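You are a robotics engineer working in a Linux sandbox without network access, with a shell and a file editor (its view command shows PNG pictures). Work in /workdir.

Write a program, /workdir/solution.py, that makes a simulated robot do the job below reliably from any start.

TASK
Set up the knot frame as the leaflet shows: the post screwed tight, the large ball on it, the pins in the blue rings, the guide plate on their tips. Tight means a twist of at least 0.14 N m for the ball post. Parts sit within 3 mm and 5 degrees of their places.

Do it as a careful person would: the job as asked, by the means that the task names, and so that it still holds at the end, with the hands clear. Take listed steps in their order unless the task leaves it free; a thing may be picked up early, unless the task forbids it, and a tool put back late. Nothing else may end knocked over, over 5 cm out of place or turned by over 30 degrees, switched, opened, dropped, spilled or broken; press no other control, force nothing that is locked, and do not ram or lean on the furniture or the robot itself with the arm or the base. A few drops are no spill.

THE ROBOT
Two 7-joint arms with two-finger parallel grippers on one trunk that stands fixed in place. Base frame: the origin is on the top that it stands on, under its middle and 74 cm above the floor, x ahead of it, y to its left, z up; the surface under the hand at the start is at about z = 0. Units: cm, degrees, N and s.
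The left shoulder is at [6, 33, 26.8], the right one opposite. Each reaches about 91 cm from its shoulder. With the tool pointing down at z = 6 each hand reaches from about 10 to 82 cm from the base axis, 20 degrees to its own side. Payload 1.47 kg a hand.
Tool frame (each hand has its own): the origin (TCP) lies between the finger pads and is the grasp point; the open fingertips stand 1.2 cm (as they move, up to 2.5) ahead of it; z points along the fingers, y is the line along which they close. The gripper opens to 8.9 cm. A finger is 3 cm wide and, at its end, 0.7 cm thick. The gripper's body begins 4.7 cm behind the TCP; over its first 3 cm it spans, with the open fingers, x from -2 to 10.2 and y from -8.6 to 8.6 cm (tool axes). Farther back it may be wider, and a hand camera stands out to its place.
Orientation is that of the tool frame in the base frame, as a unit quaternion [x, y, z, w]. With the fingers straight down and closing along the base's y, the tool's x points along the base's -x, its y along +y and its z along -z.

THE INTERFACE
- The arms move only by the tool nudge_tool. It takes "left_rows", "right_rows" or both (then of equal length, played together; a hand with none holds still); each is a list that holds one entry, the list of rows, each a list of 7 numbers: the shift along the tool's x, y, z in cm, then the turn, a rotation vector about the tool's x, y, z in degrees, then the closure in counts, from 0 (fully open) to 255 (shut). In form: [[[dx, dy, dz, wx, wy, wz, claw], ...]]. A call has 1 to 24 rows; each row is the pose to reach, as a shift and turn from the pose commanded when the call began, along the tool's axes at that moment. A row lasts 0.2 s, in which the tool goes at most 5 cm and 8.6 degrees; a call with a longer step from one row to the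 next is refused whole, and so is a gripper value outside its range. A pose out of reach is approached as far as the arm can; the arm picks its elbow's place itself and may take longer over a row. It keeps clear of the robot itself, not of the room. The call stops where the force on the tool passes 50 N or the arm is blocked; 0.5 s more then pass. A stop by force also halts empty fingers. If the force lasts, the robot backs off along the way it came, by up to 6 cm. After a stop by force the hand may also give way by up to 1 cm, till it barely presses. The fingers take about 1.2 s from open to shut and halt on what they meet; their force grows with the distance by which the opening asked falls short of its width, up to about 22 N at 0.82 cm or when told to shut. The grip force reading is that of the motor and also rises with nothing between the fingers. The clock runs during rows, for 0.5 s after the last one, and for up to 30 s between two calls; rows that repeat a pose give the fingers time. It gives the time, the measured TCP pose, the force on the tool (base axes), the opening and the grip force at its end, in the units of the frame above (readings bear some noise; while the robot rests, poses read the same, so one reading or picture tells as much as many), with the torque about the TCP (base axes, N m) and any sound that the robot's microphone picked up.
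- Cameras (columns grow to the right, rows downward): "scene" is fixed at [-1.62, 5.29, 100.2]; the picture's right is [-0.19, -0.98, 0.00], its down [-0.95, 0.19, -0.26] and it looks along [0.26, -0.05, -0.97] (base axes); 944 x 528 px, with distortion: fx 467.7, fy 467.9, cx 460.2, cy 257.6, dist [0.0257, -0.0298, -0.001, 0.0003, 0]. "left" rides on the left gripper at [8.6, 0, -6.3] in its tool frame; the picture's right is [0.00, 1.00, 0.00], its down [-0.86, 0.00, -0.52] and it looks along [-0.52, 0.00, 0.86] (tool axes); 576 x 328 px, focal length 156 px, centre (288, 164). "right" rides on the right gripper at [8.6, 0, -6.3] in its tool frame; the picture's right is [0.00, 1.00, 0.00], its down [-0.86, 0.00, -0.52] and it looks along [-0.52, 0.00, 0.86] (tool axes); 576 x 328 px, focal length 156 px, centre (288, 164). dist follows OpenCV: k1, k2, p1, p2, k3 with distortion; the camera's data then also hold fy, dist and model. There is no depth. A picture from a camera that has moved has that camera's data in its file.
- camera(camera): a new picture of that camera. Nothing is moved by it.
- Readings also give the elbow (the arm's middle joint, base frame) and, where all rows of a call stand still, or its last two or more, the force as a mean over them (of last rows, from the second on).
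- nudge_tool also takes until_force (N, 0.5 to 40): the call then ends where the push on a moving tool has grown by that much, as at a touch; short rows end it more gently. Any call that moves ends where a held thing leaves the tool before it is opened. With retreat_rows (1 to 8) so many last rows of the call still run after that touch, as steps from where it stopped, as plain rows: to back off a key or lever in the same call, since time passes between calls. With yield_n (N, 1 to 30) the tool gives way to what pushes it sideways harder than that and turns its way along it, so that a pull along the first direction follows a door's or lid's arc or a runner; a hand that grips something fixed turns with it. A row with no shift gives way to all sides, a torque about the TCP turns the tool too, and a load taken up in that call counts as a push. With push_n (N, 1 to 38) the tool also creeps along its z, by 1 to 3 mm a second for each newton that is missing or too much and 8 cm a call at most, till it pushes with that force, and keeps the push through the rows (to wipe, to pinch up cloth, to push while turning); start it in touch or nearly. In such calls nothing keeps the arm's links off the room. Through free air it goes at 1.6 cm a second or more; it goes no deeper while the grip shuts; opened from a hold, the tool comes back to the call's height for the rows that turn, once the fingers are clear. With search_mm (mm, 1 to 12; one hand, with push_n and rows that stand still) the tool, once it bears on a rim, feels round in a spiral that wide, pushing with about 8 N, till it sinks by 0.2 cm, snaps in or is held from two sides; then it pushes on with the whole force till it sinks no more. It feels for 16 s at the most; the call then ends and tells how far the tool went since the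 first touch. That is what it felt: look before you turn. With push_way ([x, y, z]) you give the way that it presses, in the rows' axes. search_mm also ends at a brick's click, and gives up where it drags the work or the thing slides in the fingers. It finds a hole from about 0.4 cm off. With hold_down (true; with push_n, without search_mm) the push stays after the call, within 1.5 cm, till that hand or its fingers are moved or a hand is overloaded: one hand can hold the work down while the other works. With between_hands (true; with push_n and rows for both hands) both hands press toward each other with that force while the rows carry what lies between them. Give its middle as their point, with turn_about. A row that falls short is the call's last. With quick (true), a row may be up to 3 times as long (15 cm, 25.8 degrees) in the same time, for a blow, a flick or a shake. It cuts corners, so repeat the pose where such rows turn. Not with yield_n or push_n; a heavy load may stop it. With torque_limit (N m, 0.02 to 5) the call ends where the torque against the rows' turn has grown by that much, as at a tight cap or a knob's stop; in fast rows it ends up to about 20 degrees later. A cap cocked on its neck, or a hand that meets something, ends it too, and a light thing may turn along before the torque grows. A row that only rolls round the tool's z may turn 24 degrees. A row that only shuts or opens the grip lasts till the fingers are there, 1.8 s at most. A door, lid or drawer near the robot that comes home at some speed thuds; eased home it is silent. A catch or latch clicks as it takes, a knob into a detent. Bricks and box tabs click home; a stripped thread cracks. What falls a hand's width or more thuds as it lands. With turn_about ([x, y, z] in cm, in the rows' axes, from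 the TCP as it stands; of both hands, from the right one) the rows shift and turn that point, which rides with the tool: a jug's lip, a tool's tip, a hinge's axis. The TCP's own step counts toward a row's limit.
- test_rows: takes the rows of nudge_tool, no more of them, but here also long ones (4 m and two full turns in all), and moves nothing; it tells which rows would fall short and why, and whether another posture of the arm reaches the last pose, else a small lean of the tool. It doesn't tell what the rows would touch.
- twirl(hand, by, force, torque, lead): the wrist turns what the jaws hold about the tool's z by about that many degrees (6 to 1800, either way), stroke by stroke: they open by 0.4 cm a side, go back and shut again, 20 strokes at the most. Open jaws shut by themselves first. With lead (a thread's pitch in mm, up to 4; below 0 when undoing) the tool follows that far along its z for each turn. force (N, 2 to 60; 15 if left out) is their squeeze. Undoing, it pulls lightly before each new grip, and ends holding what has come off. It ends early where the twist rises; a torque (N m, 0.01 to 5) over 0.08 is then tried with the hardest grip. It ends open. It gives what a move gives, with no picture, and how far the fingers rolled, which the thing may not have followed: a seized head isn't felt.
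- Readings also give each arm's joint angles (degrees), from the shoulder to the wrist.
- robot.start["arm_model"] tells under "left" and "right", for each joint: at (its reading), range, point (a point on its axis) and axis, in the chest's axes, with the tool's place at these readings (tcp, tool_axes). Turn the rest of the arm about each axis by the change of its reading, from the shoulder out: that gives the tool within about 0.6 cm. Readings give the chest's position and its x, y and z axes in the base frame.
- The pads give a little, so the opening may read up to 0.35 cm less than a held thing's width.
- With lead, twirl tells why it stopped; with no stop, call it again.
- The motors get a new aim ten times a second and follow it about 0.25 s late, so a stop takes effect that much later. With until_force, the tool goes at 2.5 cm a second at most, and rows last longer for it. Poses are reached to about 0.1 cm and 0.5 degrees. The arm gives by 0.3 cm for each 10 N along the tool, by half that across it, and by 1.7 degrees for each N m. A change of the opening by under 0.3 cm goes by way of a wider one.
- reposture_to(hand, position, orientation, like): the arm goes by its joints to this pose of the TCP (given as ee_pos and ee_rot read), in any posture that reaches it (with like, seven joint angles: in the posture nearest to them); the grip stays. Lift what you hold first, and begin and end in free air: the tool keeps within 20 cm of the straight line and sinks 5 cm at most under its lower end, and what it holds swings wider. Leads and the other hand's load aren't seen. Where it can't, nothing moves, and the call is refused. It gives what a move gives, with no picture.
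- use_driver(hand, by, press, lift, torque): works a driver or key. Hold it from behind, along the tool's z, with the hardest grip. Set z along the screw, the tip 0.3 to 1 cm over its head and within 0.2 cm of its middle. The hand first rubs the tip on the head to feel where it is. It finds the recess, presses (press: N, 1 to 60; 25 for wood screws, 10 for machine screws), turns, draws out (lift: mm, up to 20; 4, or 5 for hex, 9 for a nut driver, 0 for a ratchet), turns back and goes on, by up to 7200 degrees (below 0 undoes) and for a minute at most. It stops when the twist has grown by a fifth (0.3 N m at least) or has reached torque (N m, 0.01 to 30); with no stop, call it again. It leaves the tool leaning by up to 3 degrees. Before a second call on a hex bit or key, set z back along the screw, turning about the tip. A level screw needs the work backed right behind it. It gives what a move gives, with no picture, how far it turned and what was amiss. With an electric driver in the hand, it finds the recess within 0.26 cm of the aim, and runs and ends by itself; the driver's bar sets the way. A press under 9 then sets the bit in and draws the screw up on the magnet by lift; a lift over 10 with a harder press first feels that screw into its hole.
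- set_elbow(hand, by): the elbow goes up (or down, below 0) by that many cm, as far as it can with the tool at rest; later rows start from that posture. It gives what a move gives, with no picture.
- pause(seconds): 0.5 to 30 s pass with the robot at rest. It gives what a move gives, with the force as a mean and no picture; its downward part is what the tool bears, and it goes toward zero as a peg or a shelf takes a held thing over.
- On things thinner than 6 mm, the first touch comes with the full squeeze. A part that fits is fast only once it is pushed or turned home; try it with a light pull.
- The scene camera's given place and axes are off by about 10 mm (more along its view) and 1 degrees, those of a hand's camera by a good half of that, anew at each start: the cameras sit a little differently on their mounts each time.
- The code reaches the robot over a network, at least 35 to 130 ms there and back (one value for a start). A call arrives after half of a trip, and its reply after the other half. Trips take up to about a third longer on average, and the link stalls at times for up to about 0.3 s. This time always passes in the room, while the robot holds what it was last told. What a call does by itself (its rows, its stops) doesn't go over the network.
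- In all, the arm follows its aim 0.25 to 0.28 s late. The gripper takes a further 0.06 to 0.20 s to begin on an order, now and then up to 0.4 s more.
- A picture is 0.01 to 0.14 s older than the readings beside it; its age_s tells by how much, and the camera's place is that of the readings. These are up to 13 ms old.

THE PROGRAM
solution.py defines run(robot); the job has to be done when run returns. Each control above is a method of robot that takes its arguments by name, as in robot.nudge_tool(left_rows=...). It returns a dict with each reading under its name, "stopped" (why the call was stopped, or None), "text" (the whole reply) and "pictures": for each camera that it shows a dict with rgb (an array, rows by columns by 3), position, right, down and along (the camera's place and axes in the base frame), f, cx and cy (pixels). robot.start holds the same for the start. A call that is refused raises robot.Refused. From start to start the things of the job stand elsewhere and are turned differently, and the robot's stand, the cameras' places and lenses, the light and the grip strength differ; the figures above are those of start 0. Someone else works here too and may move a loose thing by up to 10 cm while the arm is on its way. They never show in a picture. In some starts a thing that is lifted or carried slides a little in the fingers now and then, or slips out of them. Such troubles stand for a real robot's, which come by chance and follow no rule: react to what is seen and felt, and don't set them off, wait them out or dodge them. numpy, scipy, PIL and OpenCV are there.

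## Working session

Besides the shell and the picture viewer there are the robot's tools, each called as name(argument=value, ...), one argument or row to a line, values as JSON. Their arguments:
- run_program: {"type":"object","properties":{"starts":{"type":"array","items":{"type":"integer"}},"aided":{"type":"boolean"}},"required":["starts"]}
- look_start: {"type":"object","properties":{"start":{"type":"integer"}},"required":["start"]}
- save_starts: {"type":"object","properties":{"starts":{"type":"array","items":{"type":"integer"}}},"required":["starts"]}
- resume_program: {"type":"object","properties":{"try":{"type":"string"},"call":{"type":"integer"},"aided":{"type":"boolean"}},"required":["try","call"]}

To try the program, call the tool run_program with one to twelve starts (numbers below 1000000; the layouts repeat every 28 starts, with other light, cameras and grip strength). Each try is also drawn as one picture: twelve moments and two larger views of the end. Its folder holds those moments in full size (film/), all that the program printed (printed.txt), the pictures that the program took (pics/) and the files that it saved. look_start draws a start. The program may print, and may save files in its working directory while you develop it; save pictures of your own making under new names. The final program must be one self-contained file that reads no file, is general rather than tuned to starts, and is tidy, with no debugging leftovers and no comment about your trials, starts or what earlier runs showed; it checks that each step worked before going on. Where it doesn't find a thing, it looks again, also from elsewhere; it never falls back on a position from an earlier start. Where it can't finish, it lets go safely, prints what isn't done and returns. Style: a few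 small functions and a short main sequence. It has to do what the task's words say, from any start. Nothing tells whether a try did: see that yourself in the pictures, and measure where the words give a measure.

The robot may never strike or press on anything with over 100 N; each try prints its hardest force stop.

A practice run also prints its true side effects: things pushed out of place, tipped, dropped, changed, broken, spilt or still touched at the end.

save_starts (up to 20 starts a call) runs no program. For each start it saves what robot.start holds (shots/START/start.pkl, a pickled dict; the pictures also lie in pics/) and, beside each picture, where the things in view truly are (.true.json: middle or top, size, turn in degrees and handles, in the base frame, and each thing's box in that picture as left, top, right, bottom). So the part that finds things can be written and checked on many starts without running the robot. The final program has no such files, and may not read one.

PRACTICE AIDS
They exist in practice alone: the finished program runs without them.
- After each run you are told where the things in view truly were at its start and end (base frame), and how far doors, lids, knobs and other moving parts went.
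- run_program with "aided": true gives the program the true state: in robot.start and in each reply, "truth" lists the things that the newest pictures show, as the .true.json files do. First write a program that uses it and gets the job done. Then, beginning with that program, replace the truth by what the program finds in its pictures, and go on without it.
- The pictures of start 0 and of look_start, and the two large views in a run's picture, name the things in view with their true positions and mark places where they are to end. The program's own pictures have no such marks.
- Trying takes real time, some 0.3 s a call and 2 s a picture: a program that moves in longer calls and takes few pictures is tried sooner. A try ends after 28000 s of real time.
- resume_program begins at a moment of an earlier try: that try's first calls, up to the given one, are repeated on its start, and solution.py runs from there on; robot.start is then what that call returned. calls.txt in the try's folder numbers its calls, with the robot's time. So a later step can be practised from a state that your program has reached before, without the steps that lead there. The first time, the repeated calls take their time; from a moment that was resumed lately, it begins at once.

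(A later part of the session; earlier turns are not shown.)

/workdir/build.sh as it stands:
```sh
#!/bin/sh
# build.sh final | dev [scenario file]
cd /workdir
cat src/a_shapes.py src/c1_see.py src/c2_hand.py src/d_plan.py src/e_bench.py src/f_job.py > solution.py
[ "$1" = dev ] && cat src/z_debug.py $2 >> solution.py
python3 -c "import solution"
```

```bash
cd /workdir && cat src/d_plan.py src/e_bench.py
```

```text
# ---------------------------------------------------------------- planning

def squared(grip, kind):
    """A part's pose in the tool's frame after the pads have turned it parallel to themselves."""
    if kind.form == 'box':
        normal = max(np.vstack([grip[:3, :2].T, -grip[:3, :2].T]), key=lambda axis: axis[1])
    else:
        normal = unit(Y - grip[:3, 2] * grip[1, 2]) if kind.form == 'rod' else Y
    return pose(turn=np.degrees(np.cross(normal, Y))) @ grip


def closings(kind, at):
    """The directions along which the fingers can close on a part."""
    if kind.form == 'box':
        return [side * axis for axis in at[:3, :2].T if abs(axis[2]) < 0.6 for side in (1, -1)]
    if kind is BALL or abs(at[2, 2]) > 0.996:
        return circle(1)
    return [side * unit(np.cross(Z, at[:3, 2])) for side in (1, -1)]


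def grasps(thing):
    """Tool poses that take the thing between the pads, from above or leaning, each with a cost."""
    kind, at, boxes = thing.kind, thing.at, hand_boxes(thing.kind.width)[:1]
    floor = max(0, thing.skin[:, 2].min()) + min(0.65, 0.3 * min(kind.half)) + 0.3 * (kind is BLOCK)
    if kind is not PIN:
        holds = [(0, 0, 0.9)] + [(0.5, 0, 0)] * int(at[2, 2] < 0.9)
    else:
        holds = [(0, 3.4, 0.9)] if at[2, 2] > 0.7 else [(abs(along) / 3, along, 1.1) for along in span(-4.8, 4.8, 1.2)]
    for closing, pitch, (cost, along, depth) in product(closings(kind, at), range(-45, 46, 15), holds):
        tool = frame(closing, unit(closing * closing[2] - Z), apply(at, along * Z)) @ pose((0, 0, 0), (0, pitch, 0))
        tool = backed(tool, fingertips(kind.width) - depth)
        askew = (kind is PIN) * tilt([0, 0, abs(tool[:3, 2 if at[2, 2] > 0.7 else 0] @ at[:3, 2])])
        if askew < (1 if stands(thing) else 20):
            yield cost + askew / 5, raised(tool, max(0, floor - lowest(tool, boxes)))


def awkwardness(hand, tool):
    """How poorly a pose suits this arm; infinite if it is not worth trying."""
    wrist = backed(tool, 25)[:3, 3]
    reach, other = length((wrist - hand.shoulder)[:2]), length((wrist - hand.shoulder * (1, -1, 1))[:2])
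    roll, lean = abs(hand.roll(tool) - 180), tilt(-tool[:3, 2])
    if roll > 150 or lean > 62 or not 17 < reach < 72:
        return np.inf
    mast = length(np.linspace(hand.shoulder, wrist, 20)[:, :2]).min()
    near = max(0, 27 - reach) / 3 + max(0, 20 - other) / 2 + max(0, 11 - mast) / 1.5
    return lean / 15 + (roll / 150) ** 4 + max(0, reach - 45) / 15 + near


def crowding(tool, gap, obstacles):
    """How near a pose comes to other things; infinite if it touches them or the table."""
    boxes = hand_boxes(gap)
    tips, body = lowest(tool, boxes[:1]), lowest(tool, boxes[2:])
    room = clearance(tool, gap, obstacles[obstacles[:, 2] > tips - 0.02])
    return np.inf if room < 0.05 or tips < 0.03 or body < 1 else 2.5 / (room + 0.1)


def nearby(points, at, radius=28):
    return points[length(points[:, :2] - at[:2, 3]) < radius]


def spun(kind, at):
    """The poses that count as the same for this part."""
    return [at @ upright((0, 0, 0), yaw) for yaw in range(0, 360, 90 if kind.form == 'box' else 15)]


def endings(hand, kind, grip, goals, obstacles):
    """The three goals that suit this grip best, each with a cost."""
    ranked = sorted(((awkwardness(hand, goal @ inverse(grip)), goal) for goal in goals), key=lambda r: r[0])
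    best = []
    for cost, goal in ranked:
        if cost == np.inf or (len(best) == 3 and cost + 0.4 > best[-1][0]):
            break
        cost += max(crowding(raised(goal, height) @ inverse(grip), kind.width + 1.0, obstacles) for height in (0, 2, 4)) / 2
        best = sorted([*best, (cost, goal)], key=lambda b: b[0])[:3]
    return [b for b in best if b[0] < np.inf]


def transfers(hands, thing, goals, obstacles, tried):
    """Ways to bring the thing to one of the goals, the best first: hand, grasp, opening, goal."""
    kind, here, there = thing.kind, nearby(obstacles, thing.at), nearby(obstacles, goals[0], 34)
    picks = []
    for cost, grasp in grasps(thing):
        crowd, gap = min((crowding(grasp, kind.width + extra, here) + 1 / extra, kind.width + extra) for extra in (0.7, 1.3, 2.6))
        lean = np.degrees(np.arccos(np.clip(-(np.array(goals) @ inverse(thing.at) @ grasp)[:, 2, 2].min(), -1, 1)))
        for hand in hands:
            repeats = sum(1 + 2 * (abs(at - grasp).max() < 0.4) for other, at in tried if other is hand and apart(at, grasp) < 2)
            picks.append((cost + crowd + awkwardness(hand, grasp) + hand.parked + repeats, lean, hand, grasp, gap))
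    picks = sorted((p for p in picks if p[0] < np.inf and p[1] < 62), key=lambda p: p[0] + p[1] / 15)[:30]
    ways = [(cost + more + abs(hand.roll(grasp) - hand.roll(goal @ inverse(thing.at) @ grasp)) / 400, hand, grasp, gap, goal)
            for cost, _, hand, grasp, gap in picks for more, goal in endings(hand, kind, inverse(grasp) @ thing.at, goals, there)]
    return [way[1:] for way in sorted(ways, key=lambda w: w[0])]


def shoves(hands, thing, obstacles):
    """Ways to push a thing along the table into free room with the shut fingers, the best first: hand, start, end."""
    skin, here = thing.skin, nearby(obstacles, thing.at)
    floor, ways = max(0, skin[:, 2].min()), []
    walls = cKDTree(here[here[:, 2] > floor + 0.2])
    lying = thing.kind is PIN
    for yaw in heading(thing.at[:3, 2 * lying]) + np.arange(0, 360, 180 if lying else 30):
        line = upright(thing.at[:3, 3] * (1, 1, 0), yaw)
        behind, way = apply(inverse(line), skin)[:, 0].min(), line[:3, 0]
        for distance, side, turn, pitch in product((4, 8), (0, 0.6, -0.6), range(0, 360, 90), (0, 25, -25)):
            rooms = [walls.query(skin[::3] + way * d)[0] for d in span(0, distance, 1)]
            tool = backed(line @ tool_at((behind - 2.4, side, 0), turn, pitch), fingertips(0))
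            start = raised(tool, floor + 0.25 - lowest(tool, hand_boxes(0)[:1]))
            poses = [pose(way * d) @ start for d in span(0, distance + 0.8, 1.5)]
            cost = abs(side) - min(np.percentile(rooms[-1], 75), 4) + 10 * max(np.mean(room < 0.2) for room in rooms)
            cost += max(crowding(tool, 0, here) for tool in poses) / 4
            ways += [(cost + awkwardness(hand, start) + hand.parked, hand, start, poses[-1]) for hand in hands]
    return [way[1:] for way in sorted(ways, key=lambda w: w[0]) if way[0] < np.inf]


def route(hand, goal, obstacles):
    """The stops of the lowest free way to the goal, for the hand and what it holds, if there is one."""
    start, tree = hand.tool, cKDTree(obstacles)
    load = apply(hand.grip, hand.held.kind.skin[::3]) if hand.held else np.array([(0, 0, 4.5)])

    def room(tool):
        return clearance(tool, hand.gap, obstacles)

    def cruises(tool):
        points = apply(tool, load)
        return min(room(tool), tree.query(points, distance_upper_bound=3)[0].min(), points[:, 2].min() - 2) > 1.8

    def ascent(tool, height):
        margin = min(1.0, 0.6 * room(tool))
        for back in (backed(tool, distance) for distance in (0, 5, 10)):
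            stops = [back, raised(back, max(0, height - back[2, 3]))]
            if cruises(stops[1]) and all(room(t) >= margin for t in hand.path(stops, tool, 1.5)):
                return stops

    for height in np.arange(min(start[2, 3], goal[2, 3]), 42, 2.5):
        up = ascent(start, height)
        down = up and ascent(goal, height)
        if down:
            middle = down[1].copy()
            middle[:2, 3] = 27, (start[1, 3] + goal[1, 3]) / 2
            for across in ([down[1]], [middle, down[1]]):
                if all(map(cruises, hand.path(across, up[1], 1.5))):
                    return [b for a, b in pairwise([start, *up, *across, down[0], goal]) if not np.allclose(a, b)] or [goal]


# ---------------------------------------------------------------- the bench

class Bench:
    """The hands, and what they have seen of the table."""

    def __init__(self, robot):
        self.hands = [Hand(robot, 'left'), Hand(robot, 'right')]
        self.fixtures = self.base, self.rack, self.leaflet = Thing(BASE), Thing(RACK), Thing(LEAFLET)
        self.block, self.post, self.ball, self.plate = Thing(BLOCK), Thing(POST), Thing(BALL), Thing(PLATE)
        self.pins = [Thing(PIN) for _ in SLOTS]
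        self.parts = [self.block, self.post, self.ball, self.plate, *self.pins]
        self.clutter = robot_body()
        self.tried = []                 # the grasps tried so far
        self.album = []                 # earlier views, each set with the poses that the parts had then
        self.tight = False

    def known(self, *without):
        return [thing for thing in (*self.fixtures, *self.parts) if not thing.lost and thing not in without]

    def obstacles(self, *without):
        return np.vstack([self.clutter, *(thing.skin for thing in self.known(*without))])

    def keep(self, views):
        self.album = [*self.album[:2], (views, {part: part.at for part in self.parts})]

    def seats(self, kind):
        """Where the leaflet shows parts of this kind."""
        if kind is PIN:
            return self.holes()[:4]
        on = self.block if kind is PLATE else self.base
        return [standing(kind, on.at, z={BLOCK: BASE_TOP, POST: BLOCK_TOP, BALL: 6.7, PLATE: 11.2}[kind])]

    def holes(self):
        return [standing(PIN, self.block.at, *ring, BASE_TOP) for ring in RINGS]

    def slots(self):
        return [standing(PIN, self.rack.at, x, 0, PIN_FLOOR) for x in SLOTS]

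    def vacant(self, places):
        return [at for at in places if all(pin.lost or apart(pin.at, at) > 1 for pin in self.pins)]

    def seated(self, part):
        if part.lost or (part is not self.block and not self.seated(self.block)):
            return False
        return (part is self.ball or tilt(part.at[:3, 2]) < 5) and any(apart(part.at, at) < 0.3 for at in self.seats(part.kind))


DOORWAY = (40, 38, 35, 170)             # where a hand passes between its work and its place of rest


def park(bench, hand):
    if not hand.parked:
        if hand.tool[2, 3] < 30:
            travel(bench, hand, hand.mirrored(30, 22, 34, 150))
        hand.move(hand.mirrored(*DOORWAY), hand.mirrored(27, 69, 35, 200))
        hand.parked = True


def take_turn(bench, hand):
    """Makes this hand the one that works; the other waits far to its side."""
    park(bench, bench.hands[hand is bench.hands[0]])
    if hand.parked:
        hand.move(hand.mirrored(*DOORWAY), hand.mirrored(30, 18, 32, 150))


def hand_for(bench, place):
    """Brings in the hand that works best at this place."""
    hand = min(bench.hands, key=lambda h: awkwardness(h, tool_at(place, heading(h.shoulder - place))) + h.parked)
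    take_turn(bench, hand)
    return hand


def travel(bench, hand, goal):
    way = route(hand, goal, bench.obstacles(hand.held))
    if not way:
        raise Trouble('there is no free way for the hand')
    hand.move(*way)


# ---------------------------------------------------------------- looking

SEEN, FOUND = 0.2, 0.5                  # the match that confirms a thing's place, and the match that finds it
OVERVIEW = [(34, 20, 32, 20), (26, 26, 32, 160), (20, 9, 30, 215)]
LEANS = {BALL: (0,), POST: (0, 45, 90), BLOCK: (0, 30, 60, 90), PLATE: (0, 25, 50, 75)}


def orbit(bench, hand, place):
    """Views from three sides, with the tool at this place or as near to it as there is room."""
    views, obstacles = [], bench.obstacles()
    inward = unit((26, 0, 0) - place * (1, 1, 0))
    for roll in sorted((70, 180, 290), reverse=bool(hand.roll(hand.tool) > 180)):
        for shift, rise in ((0, 0), (0, 4), (4, 4), (8, 8), (14, 12)):
            spot = place + shift * inward + rise * Z
            goal = tool_at(spot, heading(spot - hand.shoulder) + roll) @ pose((2, 0, 0))
            if awkwardness(hand, goal) < 4 and clearance(goal, OPEN, obstacles) > 1.8 and hand.reaches(way := route(hand, goal, obstacles)):
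                hand.move(*way)
                hand.open_to(OPEN)
                views.append(hand.look())
                break
    if not views:
        raise Trouble('there is no room to look')
    return views


def retake(bench, thing, earlier, then):
    """Takes earlier views again, and marks in them what has changed and where the thing was."""
    hand, views = earlier[0].hand, []
    take_turn(bench, hand)
    for old in earlier:
        travel(bench, hand, old.tool)
        hand.open_to(OPEN)
        views.append(hand.look())
        views[-1].compare(old, [Thing(thing.kind, then[thing])])
    return views


def locate(bench, thing, views, leans=None):
    """Takes the best fit in these views as the thing's pose, if it is good enough."""
    kind, known, taken = thing.kind, bench.known(thing), cKDTree(bench.obstacles(thing))
    if kind is PIN:
        starts = pin_guesses(views, known) if 'change' in views[0].tones else []
    else:
        starts = guesses(kind, leans or LEANS[kind], views, 14, bench.known(thing, bench.base, bench.block))
    fits = [resting(kind, at, views, known) for at in starts + [thing.at] * (thing.at is not None)]
    fits = [(score, at) for score, at in fits if np.median(taken.query(apply(at, kind.skin[::3]))[0]) > 0.3]
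    if kind is PIN:
        fits += [(match(PIN, at, views, known) + 0.03, at) for at in bench.vacant(bench.slots() + bench.holes())]
        fits = [(score, at) for score, at in fits if shows_pin(at, views, known)]
    score, at = max(fits, key=lambda fit: fit[0], default=(0, None))
    if score > FOUND:
        thing.at, thing.lost = right_way_up(kind, at, views, known, 0), False
    return score > FOUND


def confirm(bench, thing, views, slack=FLAT):
    """Trims the thing's pose, or marks it as lost; tells whether it lies about as was thought."""
    thought, others = thing.at, bench.known(thing)
    if thing.kind is PIN and stands(thing):
        thing.lost = not shows_pin(thought, views, others) if len(views) > 1 else match(PIN, thought, views, others) < SEEN
        return not thing.lost
    score, at = fitted(thing.kind, thought, slack, views, others)
    thing.lost = score < SEEN or apart(at, thought) > 1.6
    if not thing.lost:
        thing.at = at if thing.kind is PIN else right_way_up(thing.kind, at, views, others, 0.1)
    return not thing.lost and thing.at[:3, 2] @ thought[:3, 2] > 0


def lookouts(bench, thing):
    """Sets of views in which to seek a thing: round where it was last, then over the whole table."""
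    places = [at[:3, 3] * (1, 1, 0) for at in [thing.at] if at is not None]
    if thing.kind is PIN:
        yield from (retake(bench, thing, *earlier) for earlier in bench.album[::-1])
    for place in places + list(grid((25, 12, 38), (0, 22, -22), [0])):
        yield orbit(bench, hand_for(bench, place), place + 22 * Z)


def search(bench, thing):
    """Finds a lost thing, and then looks at it from near by."""
    for views in lookouts(bench, thing):
        if locate(bench, thing, views):
            place = np.r_[thing.at[:2, 3], thing.skin[:, 2].max() + 6]
            views, thing.lost = orbit(bench, hand_for(bench, place), place), True
            if locate(bench, thing, views):
                return
    raise Trouble(f'the {thing.kind.name} is nowhere to be seen')


def find_fixtures(bench, views):
    for fixture in bench.base, bench.rack:
        fits = [fitted(fixture.kind, on_table(fixture.kind, at), FLAT, views) for at in guesses(fixture.kind, (0,), views, 4)]
        fixture.at, fixture.lost = max(fits, key=lambda fit: fit[0])[1], False
    bench.leaflet.at, bench.leaflet.lost = find_leaflet(views)[1], False
    for pin, slot in zip(bench.pins, bench.slots()):
        pin.at, pin.lost = slot, False


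def survey(bench):
    """Finds everything on the table, and how each camera sits on its hand."""
    for hand in sorted(bench.hands, key=lambda h: h.side * h.tool[1, 3]):
        if not hand.parked:
            hand.move(raised(hand.tool, max(0, 33 - hand.tool[2, 3])), hand.mirrored(40, 36, 35, 40))
    views = []
    for hand in bench.hands:
        take_turn(bench, hand)
        hand.mount = np.zeros(6)
        for stop in OVERVIEW:
            hand.move(hand.mirrored(*stop))
            views.append(hand.look())
        if hand is bench.hands[0]:
            find_fixtures(bench, views)
        views += orbit(bench, hand, raised(bench.base.at, 11)[:3, 3])
        adjust({bench.base: FLAT}, views, bench.known(), [(8, False), (6, False)] + COARSE, {view.hand for view in views})
    find_fixtures(bench, views)
    loose = [part for part in bench.parts[:4] if locate(bench, part, views, leans=(0,))]
    adjust({thing: FLAT for thing in (bench.base, bench.rack, *loose)}, views, bench.known(), COARSE + FINE + FINE, bench.hands)
    for fixture in bench.base, bench.rack:
        if match(fixture.kind, fixture.at, views, bench.known(fixture)) < 2 * SEEN:
            bench.hands.reverse()
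            raise Trouble(f'the {fixture.kind.name} is nowhere to be seen')
    for pin, slot in zip(bench.pins, bench.slots()):
        pin.at = slot
    for part in bench.parts:
        if part.lost:
            search(bench, part)
    bench.clutter = np.vstack([robot_body(), find_clutter(views, bench.known())])
    for hand in bench.hands:
        bench.keep([view for view in views if view.hand is hand][:len(OVERVIEW)])


def take_stock(bench):
    """Looks at what is built so far, and for whatever has gone astray."""
    if not bench.album:
        return survey(bench)
    built = [part for part in bench.known(*bench.fixtures) if length((part.at - bench.base.at)[:2, 3]) < 3.5]
    if built:
        place = np.r_[bench.base.at[:2, 3], max(part.skin[:, 2].max() for part in built) + 5]
        views = orbit(bench, hand_for(bench, place), place)
        fast = [bench.block] * (len(built) > 1) + [bench.post] * bench.tight
        fast += [bench.ball, *bench.pins] * (bench.plate in built)
        for part in built:
            if not (part in fast and bench.seated(part)):
                confirm(bench, part, views, FREE / 3)
        if all(not pin.lost and stands(pin) for pin in bench.pins):
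            bench.keep(views)
    for part in bench.parts:
        if part.lost:
            search(bench, part)
```

```bash
cd /workdir && cat src/z_debug.py scen/drop.py show.sh ed.py
```

```text
# ---- development only
import pickle, sys, time, traceback
NAMES={BLOCK:'pin block',POST:'ball post',BALL:'large core ball',PLATE:'guide plate',PIN:'frame pin'}
class D: truth=[]; seen=[]; bench=None; log=None; T0=time.time(); n=0; hook=None; base=None
def say(*a):
    t=max(h.reply['t'] for h in D.bench.hands); print(f'[{t:.0f} v{D.n}]',*a)
def r2(v): return ' '.join(f'{x:.2f}' for x in v)
def true_of(thing):
    if thing.kind in(BASE,RACK):
        if D.base is None: return None
        return dict(centre=D.base+((-12.03,6.95,.6) if thing.kind is BASE else (-8.5,-9.1,1.1)),yaw=0 if thing.kind is BASE else -28,tilt=0)
    c=[t for t in D.seen if t['name']==NAMES.get(thing.kind)]
    return min(c,key=lambda t:length(t['centre']-thing.at[:3,3])) if c and thing.at is not None else None
def err(thing):
    t=true_of(thing)
    if t is None: return ''
    s='err '+r2(thing.at[:3,3]-t['centre'])
    if thing.kind.form=='box' and t['tilt']<5: s+=f" yaw {(heading(thing.at[:3,0])-t['yaw']+45)%90-45:.1f}"
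    if thing.kind is not BALL and (t['tilt']>1 or tilt(thing.at[:3,2])>1): s+=f" tilt {tilt(thing.at[:3,2]):.1f}/{t['tilt']}"
    if thing.kind.form=='rod' and t['tilt']>10: s+=f" head {heading(thing.at[:3,2]):.0f}/{t['yaw']}"
    return s
def _wrap():
    G=globals()
    def wrap(owner,name):
        def deco(f):
            old=G[name] if owner is None else getattr(owner,name)
            new=lambda *a,**k:f(old,*a,**k)
            G.__setitem__(name,new) if owner is None else setattr(owner,name,new)
        return deco
    @wrap(Bench,'__init__')
    def _(old,s,robot): old(s,robot); D.bench=s; D.log=open('log.pkls','wb')
    @wrap(Hand,'look')
    def _(old,s):
        r=s.robot.camera(camera=s.name); pic=r['pictures'][s.name]; v=View(s,pic)
        D.truth=r.get('truth',[]); names={t['name'] for t in D.truth}
        D.seen=[t for t in D.seen if t['name'] not in names or (t['name']=='frame pin' and D.n-t['n']<3)]+[dict(t,n=D.n) for t in D.truth]
        for t in D.truth:
            if t['name']=='small core ball' and D.base is None: D.base=np.array(t['centre'])*(1,1,0)
        p={k:x for k,x in pic.items() if k!='rgb'}; p['png']=cv2.imencode('.png',pic['rgb'])[1]; b=D.bench
        pickle.dump(dict(tag=' '.join(f.name for f in traceback.extract_stack()[-7:-2] if f.name[0] not in '_<'),hand=s.name,pic=p,truth=D.truth,tool=s.tool,gap=s.gap,t=s.reply['t'],holder=s.holder,mount=s.mount,
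            belief=[(t.kind.name,t.at,t.lost) for t in(*b.fixtures,*b.parts)],clutter=b.clutter.astype(np.float16) if b.album and not hasattr(D,"cl") and not setattr(D,"cl",1) else None),D.log); D.log.flush(); D.n+=1
        return v
    @wrap(Hand,'play')
    def _(old,s,poses,**o):
        try: r=old(s,poses,**o)
        except Trouble: say('    lost at',r2(s.tool[:3,3]),'aim',r2(poses[-1][:3,3]),'gap',s.gap,str(s.reply['stopped'])[14:100]); raise
        if r: say('    stop',r2(s.tool[:3,3]),'aim',r2(poses[-1][:3,3]),'F',s.reply[s.name+'_ft_force'],'gap',s.gap,'' if 'as was asked' in str(s.reply['stopped']) else (s.reply['stopped'] or 'SHORT '+s.name+' J '+str(s.reply[s.name+'_joint angles']))[:140])
        return r
    @wrap(Hand,'reaches')
    def _(old,s,stops):
        r=old(s,stops)
        if not r and stops: y,l=yaw_and_lean(stops[-1]); say('    unreachable',s.name,len(stops),r2(stops[-1][:3,3]),round(y),l.round())
        return r
    @wrap(Hand,'twirl')
    def _(old,s):
        r=old(s); say('  twirl',r,str(s.reply['stopped'])[:200]); return r
    @wrap(None,'approach')
    def _(old,b,h,t,g,gap):
        y,l=yaw_and_lean(g); say(f"PICK {t.kind.name} at {r2(t.at[:3,3])} {h.name} yaw {y:.0f} lean {l[0]:.0f},{l[1]:.0f} open {gap:.1f} room {clearance(g,gap,b.obstacles(t)):.1f} real {time.time()-D.T0:.0f}")
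        old(b,h,t,g,gap)
    @wrap(None,'ease_in')
    def _(old,h,goal,depth):
        y,l=yaw_and_lean(goal@inverse(h.grip)); say(f"  ease to {r2(goal[:3,3])} yaw {y:.0f} lean {l[0]:.0f},{l[1]:.0f}"); r=old(h,goal,depth); say('  ends' if r else '  NOT IN',r2((h.held.at-goal)[:3,3])); return r
    @wrap(None,'fitted')
    def _(old,*a,**k):
        r=old(*a,**k); D.score=r[0]; return r
    @wrap(None,'confirm')
    def _(old,b,t,views,*a):
        at=t.at; r=old(b,t,views,*a)
        if t.kind is PIN and at[2,2]>.999: D.score=match(PIN,at,views,b.known(t))+.15
        if not(r and D.score>(.4 if t.kind is PIN else .65) and apart(at,t.at)<.15) or len(views)>1 and t.kind in(BLOCK,PLATE): say(f'  confirm{len(views)} {t.kind.name} {D.score:.2f} {"moved %.2f"%apart(at,t.at) if r else "LOST"}',err(t))
        return r
    @wrap(None,'look_at_grip')
    def _(old,b,h):
        at=h.held.at; old(b,h); tr=true_of(h.held)
        if D.score<.5 or apart(at,h.held.at)>.15 or (tr and length(h.held.at[:3,3]-tr['centre'])>.15): say(f'  grip {D.score:.2f} change',r2((h.held.at-at)[:3,3]),err(h.held))
    @wrap(None,'resting')
    def _(old,*a):
        r=old(*a); D.fits.append(round(float(r[0]),2)); return r
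    @wrap(None,'locate')
    def _(old,b,t,views,*a,**k):
        D.fits=[]; t0=time.time(); r=old(b,t,views,*a,**k); (r and 'leans' in k) or say(f'  locate {t.kind.name}',r,D.fits,r2(t.at[:3,3]) if r else '',f'tilt {tilt(t.at[:3,2]):.0f}' if r else '',err(t),f'{time.time()-t0:.1f}s'); return r
    @wrap(None,'right_way_up')
    def _(old,kind,at,views,others,doubt):
        r=old(kind,at,views,others,doubt)
        if kind in(BLOCK,POST):
            s=[np.nansum([topness(kind,a,v,others) for v in views]) for a in(r,r@pose(turn=(0,180,0)))]
            if (doubt and r is not at) or (s[0]-s[1]<.03 and r[2,2]<.9): say('    signs',r2(s),'FLIP'*bool(doubt and r is not at))
        return r
    @wrap(None,'hold_out')
    def _(old,b,g,t,grips):
        r=old(b,g,t,grips); J=lambda h:[round(j) for j in h.reply[h.name+'_joint angles']]
        say('  held out',g.name,np.r_[yaw_and_lean(g.tool)].round(),'end' if grips is BY_THE_END else 'middle',np.r_[yaw_and_lean(r)].round(),'J7',J(g)[6],J(t)[6]); return r
    @wrap(None,'take_over')
    def _(old,g,t,goal):
        old(g,t,goal); gap=t.gap; t.look(); say('  taken',gap,r2(t.grip[:3,3]),r2(t.grip[:3,2]),err(t.held))
    @wrap(Hand,'open_to')
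    def _(old,s,g):
        old(s,g)
        if g==0 and any(f.name=='take_by_the_end' for f in traceback.extract_stack()) and not any(f.name=='grasp' for f in traceback.extract_stack()): say('    pinch',s.gap,r2(s.tool[:3,3]))
    @wrap(None,'shove')
    def _(old,b,t):
        say('SHOVE',t.kind.name,r2(t.at[:3,3])); r=old(b,t); say('  shoved',r); return r
    @wrap(None,'survey')
    def _(old,b):
        old(b); say('SURVEY',*[r2(h.mount)+' |' for h in b.hands])
        print('   ',*[t.kind.name[-5:]+err(t)[3:].replace(' 0.00','').replace('0.','.')+';' for t in b.known(b.leaflet) if t.kind is not PIN])
    @wrap(None,'run')
    def _(old,robot):
        np.set_printoptions(suppress=True); out=sys.stdout; sys.stdout=open('dbg.txt','w',buffering=1)
        try: G.get('scenario',old)(robot)
        except Exception: traceback.print_exc(file=sys.stdout); raise
        finally: print('real',round(time.time()-D.T0)); sys.stdout=out
_wrap()
DROPS={BLOCK:0,POST:1,BALL:0,PIN:5,PLATE:1}
_deliver=deliver
def deliver(bench,hand,goal,depth):
    thing=hand.held; rng=np.random.default_rng(int(abs(hand.tool[:3,3]).sum()*1000))
    if DROPS[thing.kind]<=0 or length((goal-bench.base.at)[:2,3])>4 or getattr(thing,'dropped',0)>=1: return _deliver(bench,hand,goal,depth)
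    DROPS[thing.kind]-=1; thing.dropped=getattr(thing,'dropped',0)+1
    P=hand.path(route(hand,raised(goal,depth+2.5)@inverse(hand.grip),bench.obstacles(thing)),step=2.5); P+=P[-1:]*5
    k=rng.integers(2,len(P)-4)
    if k>14: hand.play(P[:k-12]); P=P[k-12:]; k=12
    P=P[:k+5]; rows=hand.rows(P)
    for r in rows[hand.name+'_rows'][0][k:]: r[6]=int((OPEN-thing.kind.width-.35)/.0351)
    hand.reply=hand.robot.nudge_tool(**rows); hand.follow(P[-1]); thing.at=hand.tool@hand.grip; hand.held=None; hand.claw=None; thing.lost=True
    say('FORCED DROP',thing.kind.name,r2(thing.at[:3,3]))
    raise Trouble(f'forced drop {rng.random():.3f}')
#!/bin/sh
# show.sh NNN : condensed logs
for d in /workdir/runs/$1_start$2*; do echo "== $d"; grep -v "confirm3 .* moved 0.0\|confirm3 ball post .* moved 0.[45]\|  ends \|twirl\|^Trouble: forced\|  ease to" $d/dbg.txt | awk '/unreachable/{n++;next} n{print "   (" n " unreachable)";n=0} {print}' | sed 's/ real [0-9]*$//; s/ F \[.*\] gap/ gap/; s/ 0\.00/ 0/g; s/ -0\.00/ 0/g; s/ [0-9.]*s$//; s/ v[0-9]*\]/]/' | cut -c1-${3:-150}; done
def sub(f,*pairs):
    p=f'/workdir/src/{f}.py'; s=open(p).read()
    for a,b in zip(pairs[::2],pairs[1::2]):
        assert s.count(a)==1,(s.count(a),a[:80]); s=s.replace(a,b)
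    open(p,'w').write(s)
def func(f,name,new,indent=''):
    "replace a whole def"
    import re
    p=f'/workdir/src/{f}.py'; s=open(p).read()
    m=re.search(rf'^{indent}def {name}\(.*?(?=^\n*(?:{indent}\S|\S)(?<!\n\n\n\n)|\Z)'.replace('.*?','[^\n]*\n(?:(?:'+indent+'    [^\n]*)?\n)*?'),s,re.M); assert m,name
    s=s[:m.start()]+new.strip('\n')+('\n' if new.strip() else '')+s[m.end():]
    open(p,'w').write(re.sub(r'\n{4,}','\n\n\n',s))
```

```bash
cd /workdir && ./build.sh dev scen/drop.py && echo built && cp -r src old/src6
```

```text
built
```

run_program(
  starts=[1,6,11,13],
  aided=true,
)

```text
start 1: the program ran to its end; ended at 1888 s after 951 calls; force stops 0; side effects: none; picture: runs/024_start1/film.png
truly, at the start (base frame, cm): pin block middle [20.1, 18.4, 1.3], turned -73.0 degrees; large core ball middle [33.0, 5.5, 1.9], turned -119.0 degrees; frame pin middle [21.5, -14.2, 6.2], turned 90.0 degrees; frame pin middle [25.0, -16.1, 6.2], turned 90.0 degrees; frame pin middle [28.6, -17.9, 6.2], turned 90.0 degrees; frame pin middle [32.1, -19.8, 6.2], turned 90.0 degrees; guide plate middle [31.2, 14.0, 0.5], turned -3.0 degrees; ball post middle [24.7, -27.3, 1.6], turned -91.0 degrees; knot frame leaflet middle [52.7, -6.9, 13.3], turned -87.0 degrees; small core ball middle [35.3, -7.9, 2.1], turned 90.0 degrees; spindle cap middle [38.8, 29.0, 0.9], turned -90.0 degrees; thumb nut middle [32.8, 30.0, 0.8], turned -90.0 degrees; red buckle tongue middle [22.9, 27.2, 0.7], turned -10.0 degrees; short post middle [32.1, 38.6, 3.1], turned 96.0 degrees; green bobbin middle [40.3, 43.5, 2.2], turned 90.0 degrees
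truly, at the end (base frame, cm): pin block middle [23.3, -1.0, 2.5], turned 180.0 degrees; large core ball middle [23.3, -1.0, 8.6], turned -116.0 degrees; frame pin middle [21.3, 1.0, 7.0], turned -70.0 degrees; frame pin middle [21.3, -3.0, 7.0], turned 54.0 degrees; frame pin middle [25.0, -12.0, 0.4], turned 48.0 degrees; frame pin middle [25.3, 1.0, 7.0], turned 34.0 degrees; guide plate middle [31.2, 14.0, 0.5], turned -3.0 degrees; ball post middle [23.3, -1.0, 5.3], turned 38.0 degrees; long post middle [32.0, 73.5, 3.1], turned -95.0 degrees; orange bobbin middle [40.3, 66.5, 2.2], turned 90.0 degrees; bobbin spindle middle [39.8, 57.6, 4.2], turned 90.0 degrees; cuff loom bed middle [25.4, 55.0, 2.1], turned -90.0 degrees; bobbin spindle middle [39.8, 52.4, 4.2], turned 90.0 degrees; cuff loom leaflet middle [58.7, 55.0, 13.3], turned -90.0 degrees; green bobbin middle [40.3, 43.5, 2.2], turned 90.0 degrees

start 6: the program ran to its end; ended at 1922 s after 973 calls; force stops 0; side effects: none; picture: runs/024_start6/film.png
truly, at the start (base frame, cm): pin block middle [15.9, 4.9, 1.3], turned 123.0 degrees; large core ball middle [27.0, 10.8, 1.9], turned 112.0 degrees; frame pin middle [21.5, -24.2, 6.2], turned 90.0 degrees; frame pin middle [25.0, -26.1, 6.2], turned 90.0 degrees; frame pin middle [28.6, -27.9, 6.2], turned 90.0 degrees; frame pin middle [32.1, -29.8, 6.2], turned 90.0 degrees; guide plate middle [36.1, 2.3, 0.5], turned 93.0 degrees; ball post middle [12.6, -6.3, 1.6], turned 15.0 degrees; knot frame leaflet middle [53.7, -6.0, 13.3], turned -95.0 degrees; spindle cap middle [38.8, 19.0, 0.9], turned -90.0 degrees; small core ball middle [35.3, -17.9, 2.1], turned 90.0 degrees; thumb nut middle [32.8, 20.0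, 0.8], turned -90.0 degrees; short post middle [32.1, 28.7, 3.1], turned 96.0 degrees; green bobbin middle [40.3, 33.5, 2.2], turned 90.0 degrees
truly, at the end (base frame, cm): pin block middle [23.3, -11.0, 2.5], turned 90.0 degrees; large core ball middle [23.3, -11.0, 8.6], turned 111.0 degrees; frame pin middle [21.3, -9.0, 7.0], turned -109.0 degrees; frame pin middle [22.2, -22.0, 0.4], turned -119.0 degrees; frame pin middle [21.3, -13.0, 7.0], turned 169.0 degrees; frame pin middle [25.3, -9.0, 7.0], turned -146.0 degrees; guide plate middle [36.1, 2.3, 0.5], turned 93.0 degrees; ball post middle [23.3, -11.0, 5.3], turned -46.0 degrees; cuff loom bed middle [25.4, 45.0, 2.1], turned -90.0 degrees; bobbin spindle middle [39.8, 42.4, 4.2], turned 90.0 degrees

start 11: the program ran to its end; ended at 1611 s after 835 calls; force stops 0; side effects: none; picture: runs/024_start11/film.png
truly, at the start (base frame, cm): pin block middle [15.1, 6.9, 1.3], turned 50.0 degrees; large core ball middle [41.7, -1.1, 1.9], turned 175.0 degrees; frame pin middle [26.5, -19.2, 6.2], turned 90.0 degrees; frame pin middle [30.0, -21.0, 6.2], turned 90.0 degrees; frame pin middle [33.6, -22.9, 6.2], turned 90.0 degrees; frame pin middle [37.1, -24.8, 6.2], turned 90.0 degrees; guide plate middle [34.3, 4.6, 0.5], turned 60.0 degrees; ball post middle [15.9, -2.0, 1.6], turned -140.0 degrees; small core ball middle [40.3, -12.9, 2.1], turned 90.0 degrees; knot frame leaflet middle [58.9, -4.3, 13.3], turned -80.0 degrees; red buckle tongue middle [27.9, 22.2, 0.7], turned -10.0 degrees; thumb nut middle [37.8, 25.0, 0.8], turned -90.0 degrees; spindle cap middle [43.8, 24.0, 0.9], turned -90.0 degrees
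truly, at the end (base frame, cm): pin block middle [28.3, -6.0, 2.5], turned 0.0 degrees; large core ball middle [28.3, -6.0, 8.6], turned -174.0 degrees; frame pin middle [26.3, -3.9, 7.0], turned -95.0 degrees; frame pin middle [26.3, -8.0, 7.0], turned 33.0 degrees; frame pin middle [30.3, -4.0, 7.0], turned 125.0 degrees; frame pin middle [30.3, -7.9, 7.0], turned -101.0 degrees; guide plate middle [28.4, -5.9, 11.7], turned -90.0 degrees; ball post middle [28.3, -6.0, 5.3], turned 166.0 degrees; cuff loom bed middle [30.4, 50.0, 2.1], turned -90.0 degrees

start 13: the program ran to its end; ended at 679 s after 374 calls; force stops 0; side effects: none; picture: runs/024_start13/film.png
truly, at the start (base frame, cm): pin block middle [20.5, 4.8, 1.3], turned 1.0 degrees; large core ball middle [40.1, -2.6, 1.9], turned 163.0 degrees; frame pin middle [26.5, -24.2, 6.2], turned 90.0 degrees; frame pin middle [30.0, -26.0, 6.2], turned 90.0 degrees; frame pin middle [33.6, -27.9, 6.2], turned 90.0 degrees; frame pin middle [37.1, -29.8, 6.2], turned 90.0 degrees; guide plate middle [34.9, 7.7, 0.5], turned 85.0 degrees; ball post middle [31.2, 0.1, 1.6], turned -58.0 degrees; spindle cap middle [43.8, 19.0, 0.9], turned -90.0 degrees; thumb nut middle [37.8, 20.0, 0.8], turned -90.0 degrees; knot frame leaflet middle [60.2, -15.8, 13.3], turned -105.0 degrees; red buckle tongue middle [27.9, 17.2, 0.7], turned -10.0 degrees; small core ball middle [40.3, -17.9, 2.1], turned 90.0 degrees; short post middle [37.1, 28.7, 3.1], turned 96.0 degrees; green bobbin middle [45.3, 33.5, 2.2], turned 90.0 degrees
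truly, at the end (base frame, cm): pin block middle [28.3, -11.0, 2.5], turned 0.0 degrees; large core ball middle [40.1, -2.6, 1.9], turned 163.0 degrees; frame pin middle [26.5, -24.2, 6.2], turned 90.0 degrees; frame pin middle [30.0, -26.0, 6.2], turned 90.0 degrees; frame pin middle [33.6, -27.9, 6.2], turned 90.0 degrees; frame pin middle [37.1, -29.8, 6.2], turned 90.0 degrees; guide plate middle [34.9, 7.7, 0.5], turned 85.0 degrees; ball post middle [32.0, -1.3, 1.1], turned -98.0 degrees; long post middle [37.0, 63.5, 3.1], turned -95.0 degrees; orange bobbin middle [45.3, 56.5, 2.2], turned 90.0 degrees; cuff loom bed middle [30.4, 45.0, 2.1], turned -90.0 degrees; bobbin spindle middle [44.8, 47.6, 4.2], turned 90.0 degrees; bobbin spindle middle [44.8, 42.4, 4.2], turned 90.0 degrees
```

```bash
cd /workdir && ./show.sh 024 13 | head -70
```

```text
== /workdir/runs/024_start13
[88] SURVEY 0.29 0.29 0.28 -0.31 0.10 -0.80 | 0.06 0.02 -0.29 0.21 -0.31 -0.33 |
    base .02 -.03 yaw .0;  rack .01 -.09 yaw -.0; block -.04 .08 -.05 yaw .2;  post .02 .03;  ball .07 .08; plate -.06 .20 yaw .7;
[88] PICK pin block at 20.46 4.88 1.25 right yaw -89 lean 0,0 open 8.2 room 3.0
[106]   confirm1 pin block -0.03 LOST err 4.12 -5.75 -0.05 yaw 2.4
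Trouble: the pin block does not lie as it did
[122]   locate pin block True [0.77, 0.77, 0.77, 0.15, 0.34, 0.24, -0.01] 16.43 10.48 1.25 tilt 0 err 0.03 -0.02 -0.05 yaw -0.2
[138]   locate pin block True [0.87, 0.87, 0.87, 0.34, 0.27, 0.34, 0.87] 16.46 10.46 1.25 tilt 0 err 0.06 -0.04 -0.05 yaw -0.4
[138] PICK pin block at 16.46 10.46 1.25 right yaw -91 lean 0,-0 open 8.2 room 3.0
[164]   grip 0.61 change 0 0.03 0.03 err 0 0.04 0.15 yaw -0.2
[171]     stop 28.38 -11.06 7.79 aim 28.28 -11.03 3.72 gap 5.61 
[176]     stop 28.18 -11.02 7.85 aim 28.27 -11.04 3.72 gap 5.61 
[188]     stop 28.35 -11.02 4.44 aim 28.30 -11.08 3.72 gap 5.61 
[209]   confirm3 pin block 0.86 moved 0.10 err 0 -0.03 0.04 yaw 0.1
[209] PICK ball post at 31.22 0.13 1.60 right yaw -90 lean 0,0 open 4.8 room 2.7
[235] FORCED DROP ball post 29.42 -6.55 9.04
[268]     signs 0 0 
[268]   locate ball post True [0.84, 0.84, 0.84, -0.06] 31.99 -1.32 1.10 tilt 90 err -0.01 -0.02 0 tilt 90.0/89 head -8/-98.0
[283]   locate ball post True [0.95, 0.95, 0.95, 0.95] 31.97 -1.33 1.10 tilt 90 err -0.03 -0.03 0 tilt 90.0/89 head -9/-98.0
[283] PICK ball post at 31.97 -1.33 1.10 right yaw 171 lean 0,-30 open 3.5 room 0.3
[291]     signs 0 0 
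[295]     signs 0 0 
[298]   confirm1 ball post 0 LOST err 0.03 -0.01 0 tilt 90.0/89 head -8/-98.0
Trouble: the ball post does not lie as it did
[332]     signs 0 0 
[332]   locate ball post True [0.83, 0.82, 0.82, 0.64, 0.5, 0.54, 0.83] 31.97 -1.30 1.10 tilt 90 err -0.03 0 0 tilt 90.0/89 head 171/-98.0
[346]   locate ball post True [0.93, 0.93, 0.93, 0.93] 31.99 -1.34 1.10 tilt 90 err -0.01 -0.04 0 tilt 90.0/89 head -9/-98.0
[361] PICK ball post at 31.99 -1.34 1.10 left yaw 171 lean -0,-30 open 3.5 room 0.3
[368]     signs -0.01 0 
[372]     signs 0 0 
[375]   confirm1 ball post 0 LOST err 0.11 -0.01 0 tilt 90.0/89 head -9/-98.0
Trouble: the ball post does not lie as it did
[410]     signs 0 0 
[410]   locate ball post True [0.86, 0.85, 0.85, 0.58, 0.43, 0.6, 0.86] 32.00 -1.31 1.10 tilt 90 err 0 -0.01 0 tilt 90.0/89 head 172/-98.0
[424]   locate ball post True [0.96, 0.96, 0.96, 0.96] 31.99 -1.35 1.10 tilt 90 err -0.01 -0.05 0 tilt 90.0/89 head -8/-98.0
[424] PICK ball post at 31.99 -1.35 1.10 left yaw 172 lean 0,-30 open 3.5 room 0.2
[437]     signs -0.01 0 
[441]     signs 0 0 
[441]   confirm1 ball post 0.86 moved 0.19 err 0.12 -0.01 0 tilt 90.0/89 head -9/-98.0
[444]   confirm1 ball post 0 LOST err 0.12 -0.01 0 tilt 90.0/89 head -9/-98.0
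Trouble: the ball post does not lie as it did
[478]     signs 0.01 0 
[478]   locate ball post True [0.84, 0.84, 0.84, 0.55, 0.55, 0.66, 0.84] 31.97 -1.33 1.10 tilt 90 err -0.03 -0.03 0 tilt 90.0/89 head 171/-98.0
[493]   locate ball post True [0.94, 0.94, 0.94, 0.94] 31.98 -1.35 1.10 tilt 90 err -0.02 -0.05 0 tilt 90.0/89 head -8/-98.0
[508] PICK ball post at 31.98 -1.35 1.10 right yaw 172 lean -0,-30 open 3.5 room 0.3
[514]     signs -0.02 0 
[518]     signs 0 0 
[521]   confirm1 ball post 0 LOST err 0.01 -0.01 0 tilt 90.0/89 head -8/-98.0
Trouble: the ball post does not lie as it did
[555]     signs 0.01 0 
[555]   locate ball post True [0.84, 0.84, 0.84, 0.56, 0.62, 0.48, 0.84] 31.98 -1.29 1.10 tilt 90 err -0.02 0.01 0 tilt 90.0/89 head 172/-98.0
[570]   locate ball post True [0.93, 0.93, 0.93, 0.93] 31.99 -1.32 1.10 tilt 90 err -0.01 -0.02 0 tilt 90.0/89 head -9/-98.0
[570] PICK ball post at 31.99 -1.32 1.10 right yaw 171 lean -0,-30 open 3.5 room 0.2
[583]     signs -0.01 0 
[587]     signs 0 0 
[590]   confirm1 ball post 0 LOST err 0.04 -0.03 0 tilt 90.0/89 head -8/-98.0
Trouble: the ball post does not lie as it did
[624]     signs 0 0 
[624]   locate ball post True [0.8, 0.8, 0.81, 0.46, 0.62, 0.47, 0.8] 31.98 -1.30 1.10 tilt 90 err -0.02 0 0 tilt 90.0/89 head 172/-98.0
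[639]   locate ball post True [0.94, 0.93, 0.93, 0.93] 31.99 -1.34 1.10 tilt 90 err -0.01 -0.04 0 tilt 90.0/89 head -9/-98.0
[654] PICK ball post at 31.99 -1.34 1.10 left yaw 171 lean 0,-30 open 3.5 room 0.3
[660]     signs -0.01 0 
[664]     signs 0 0 
[667]   confirm1 ball post 0 LOST err 0.08 0.01 0 tilt 90.0/89 head -8/-98.0
Trouble: the ball post does not lie as it did
Not done: the post screwed tight
Not done: the large ball on the post
Not done: the pins in the blue rings
Not done: the guide plate on their tips
real 497
```

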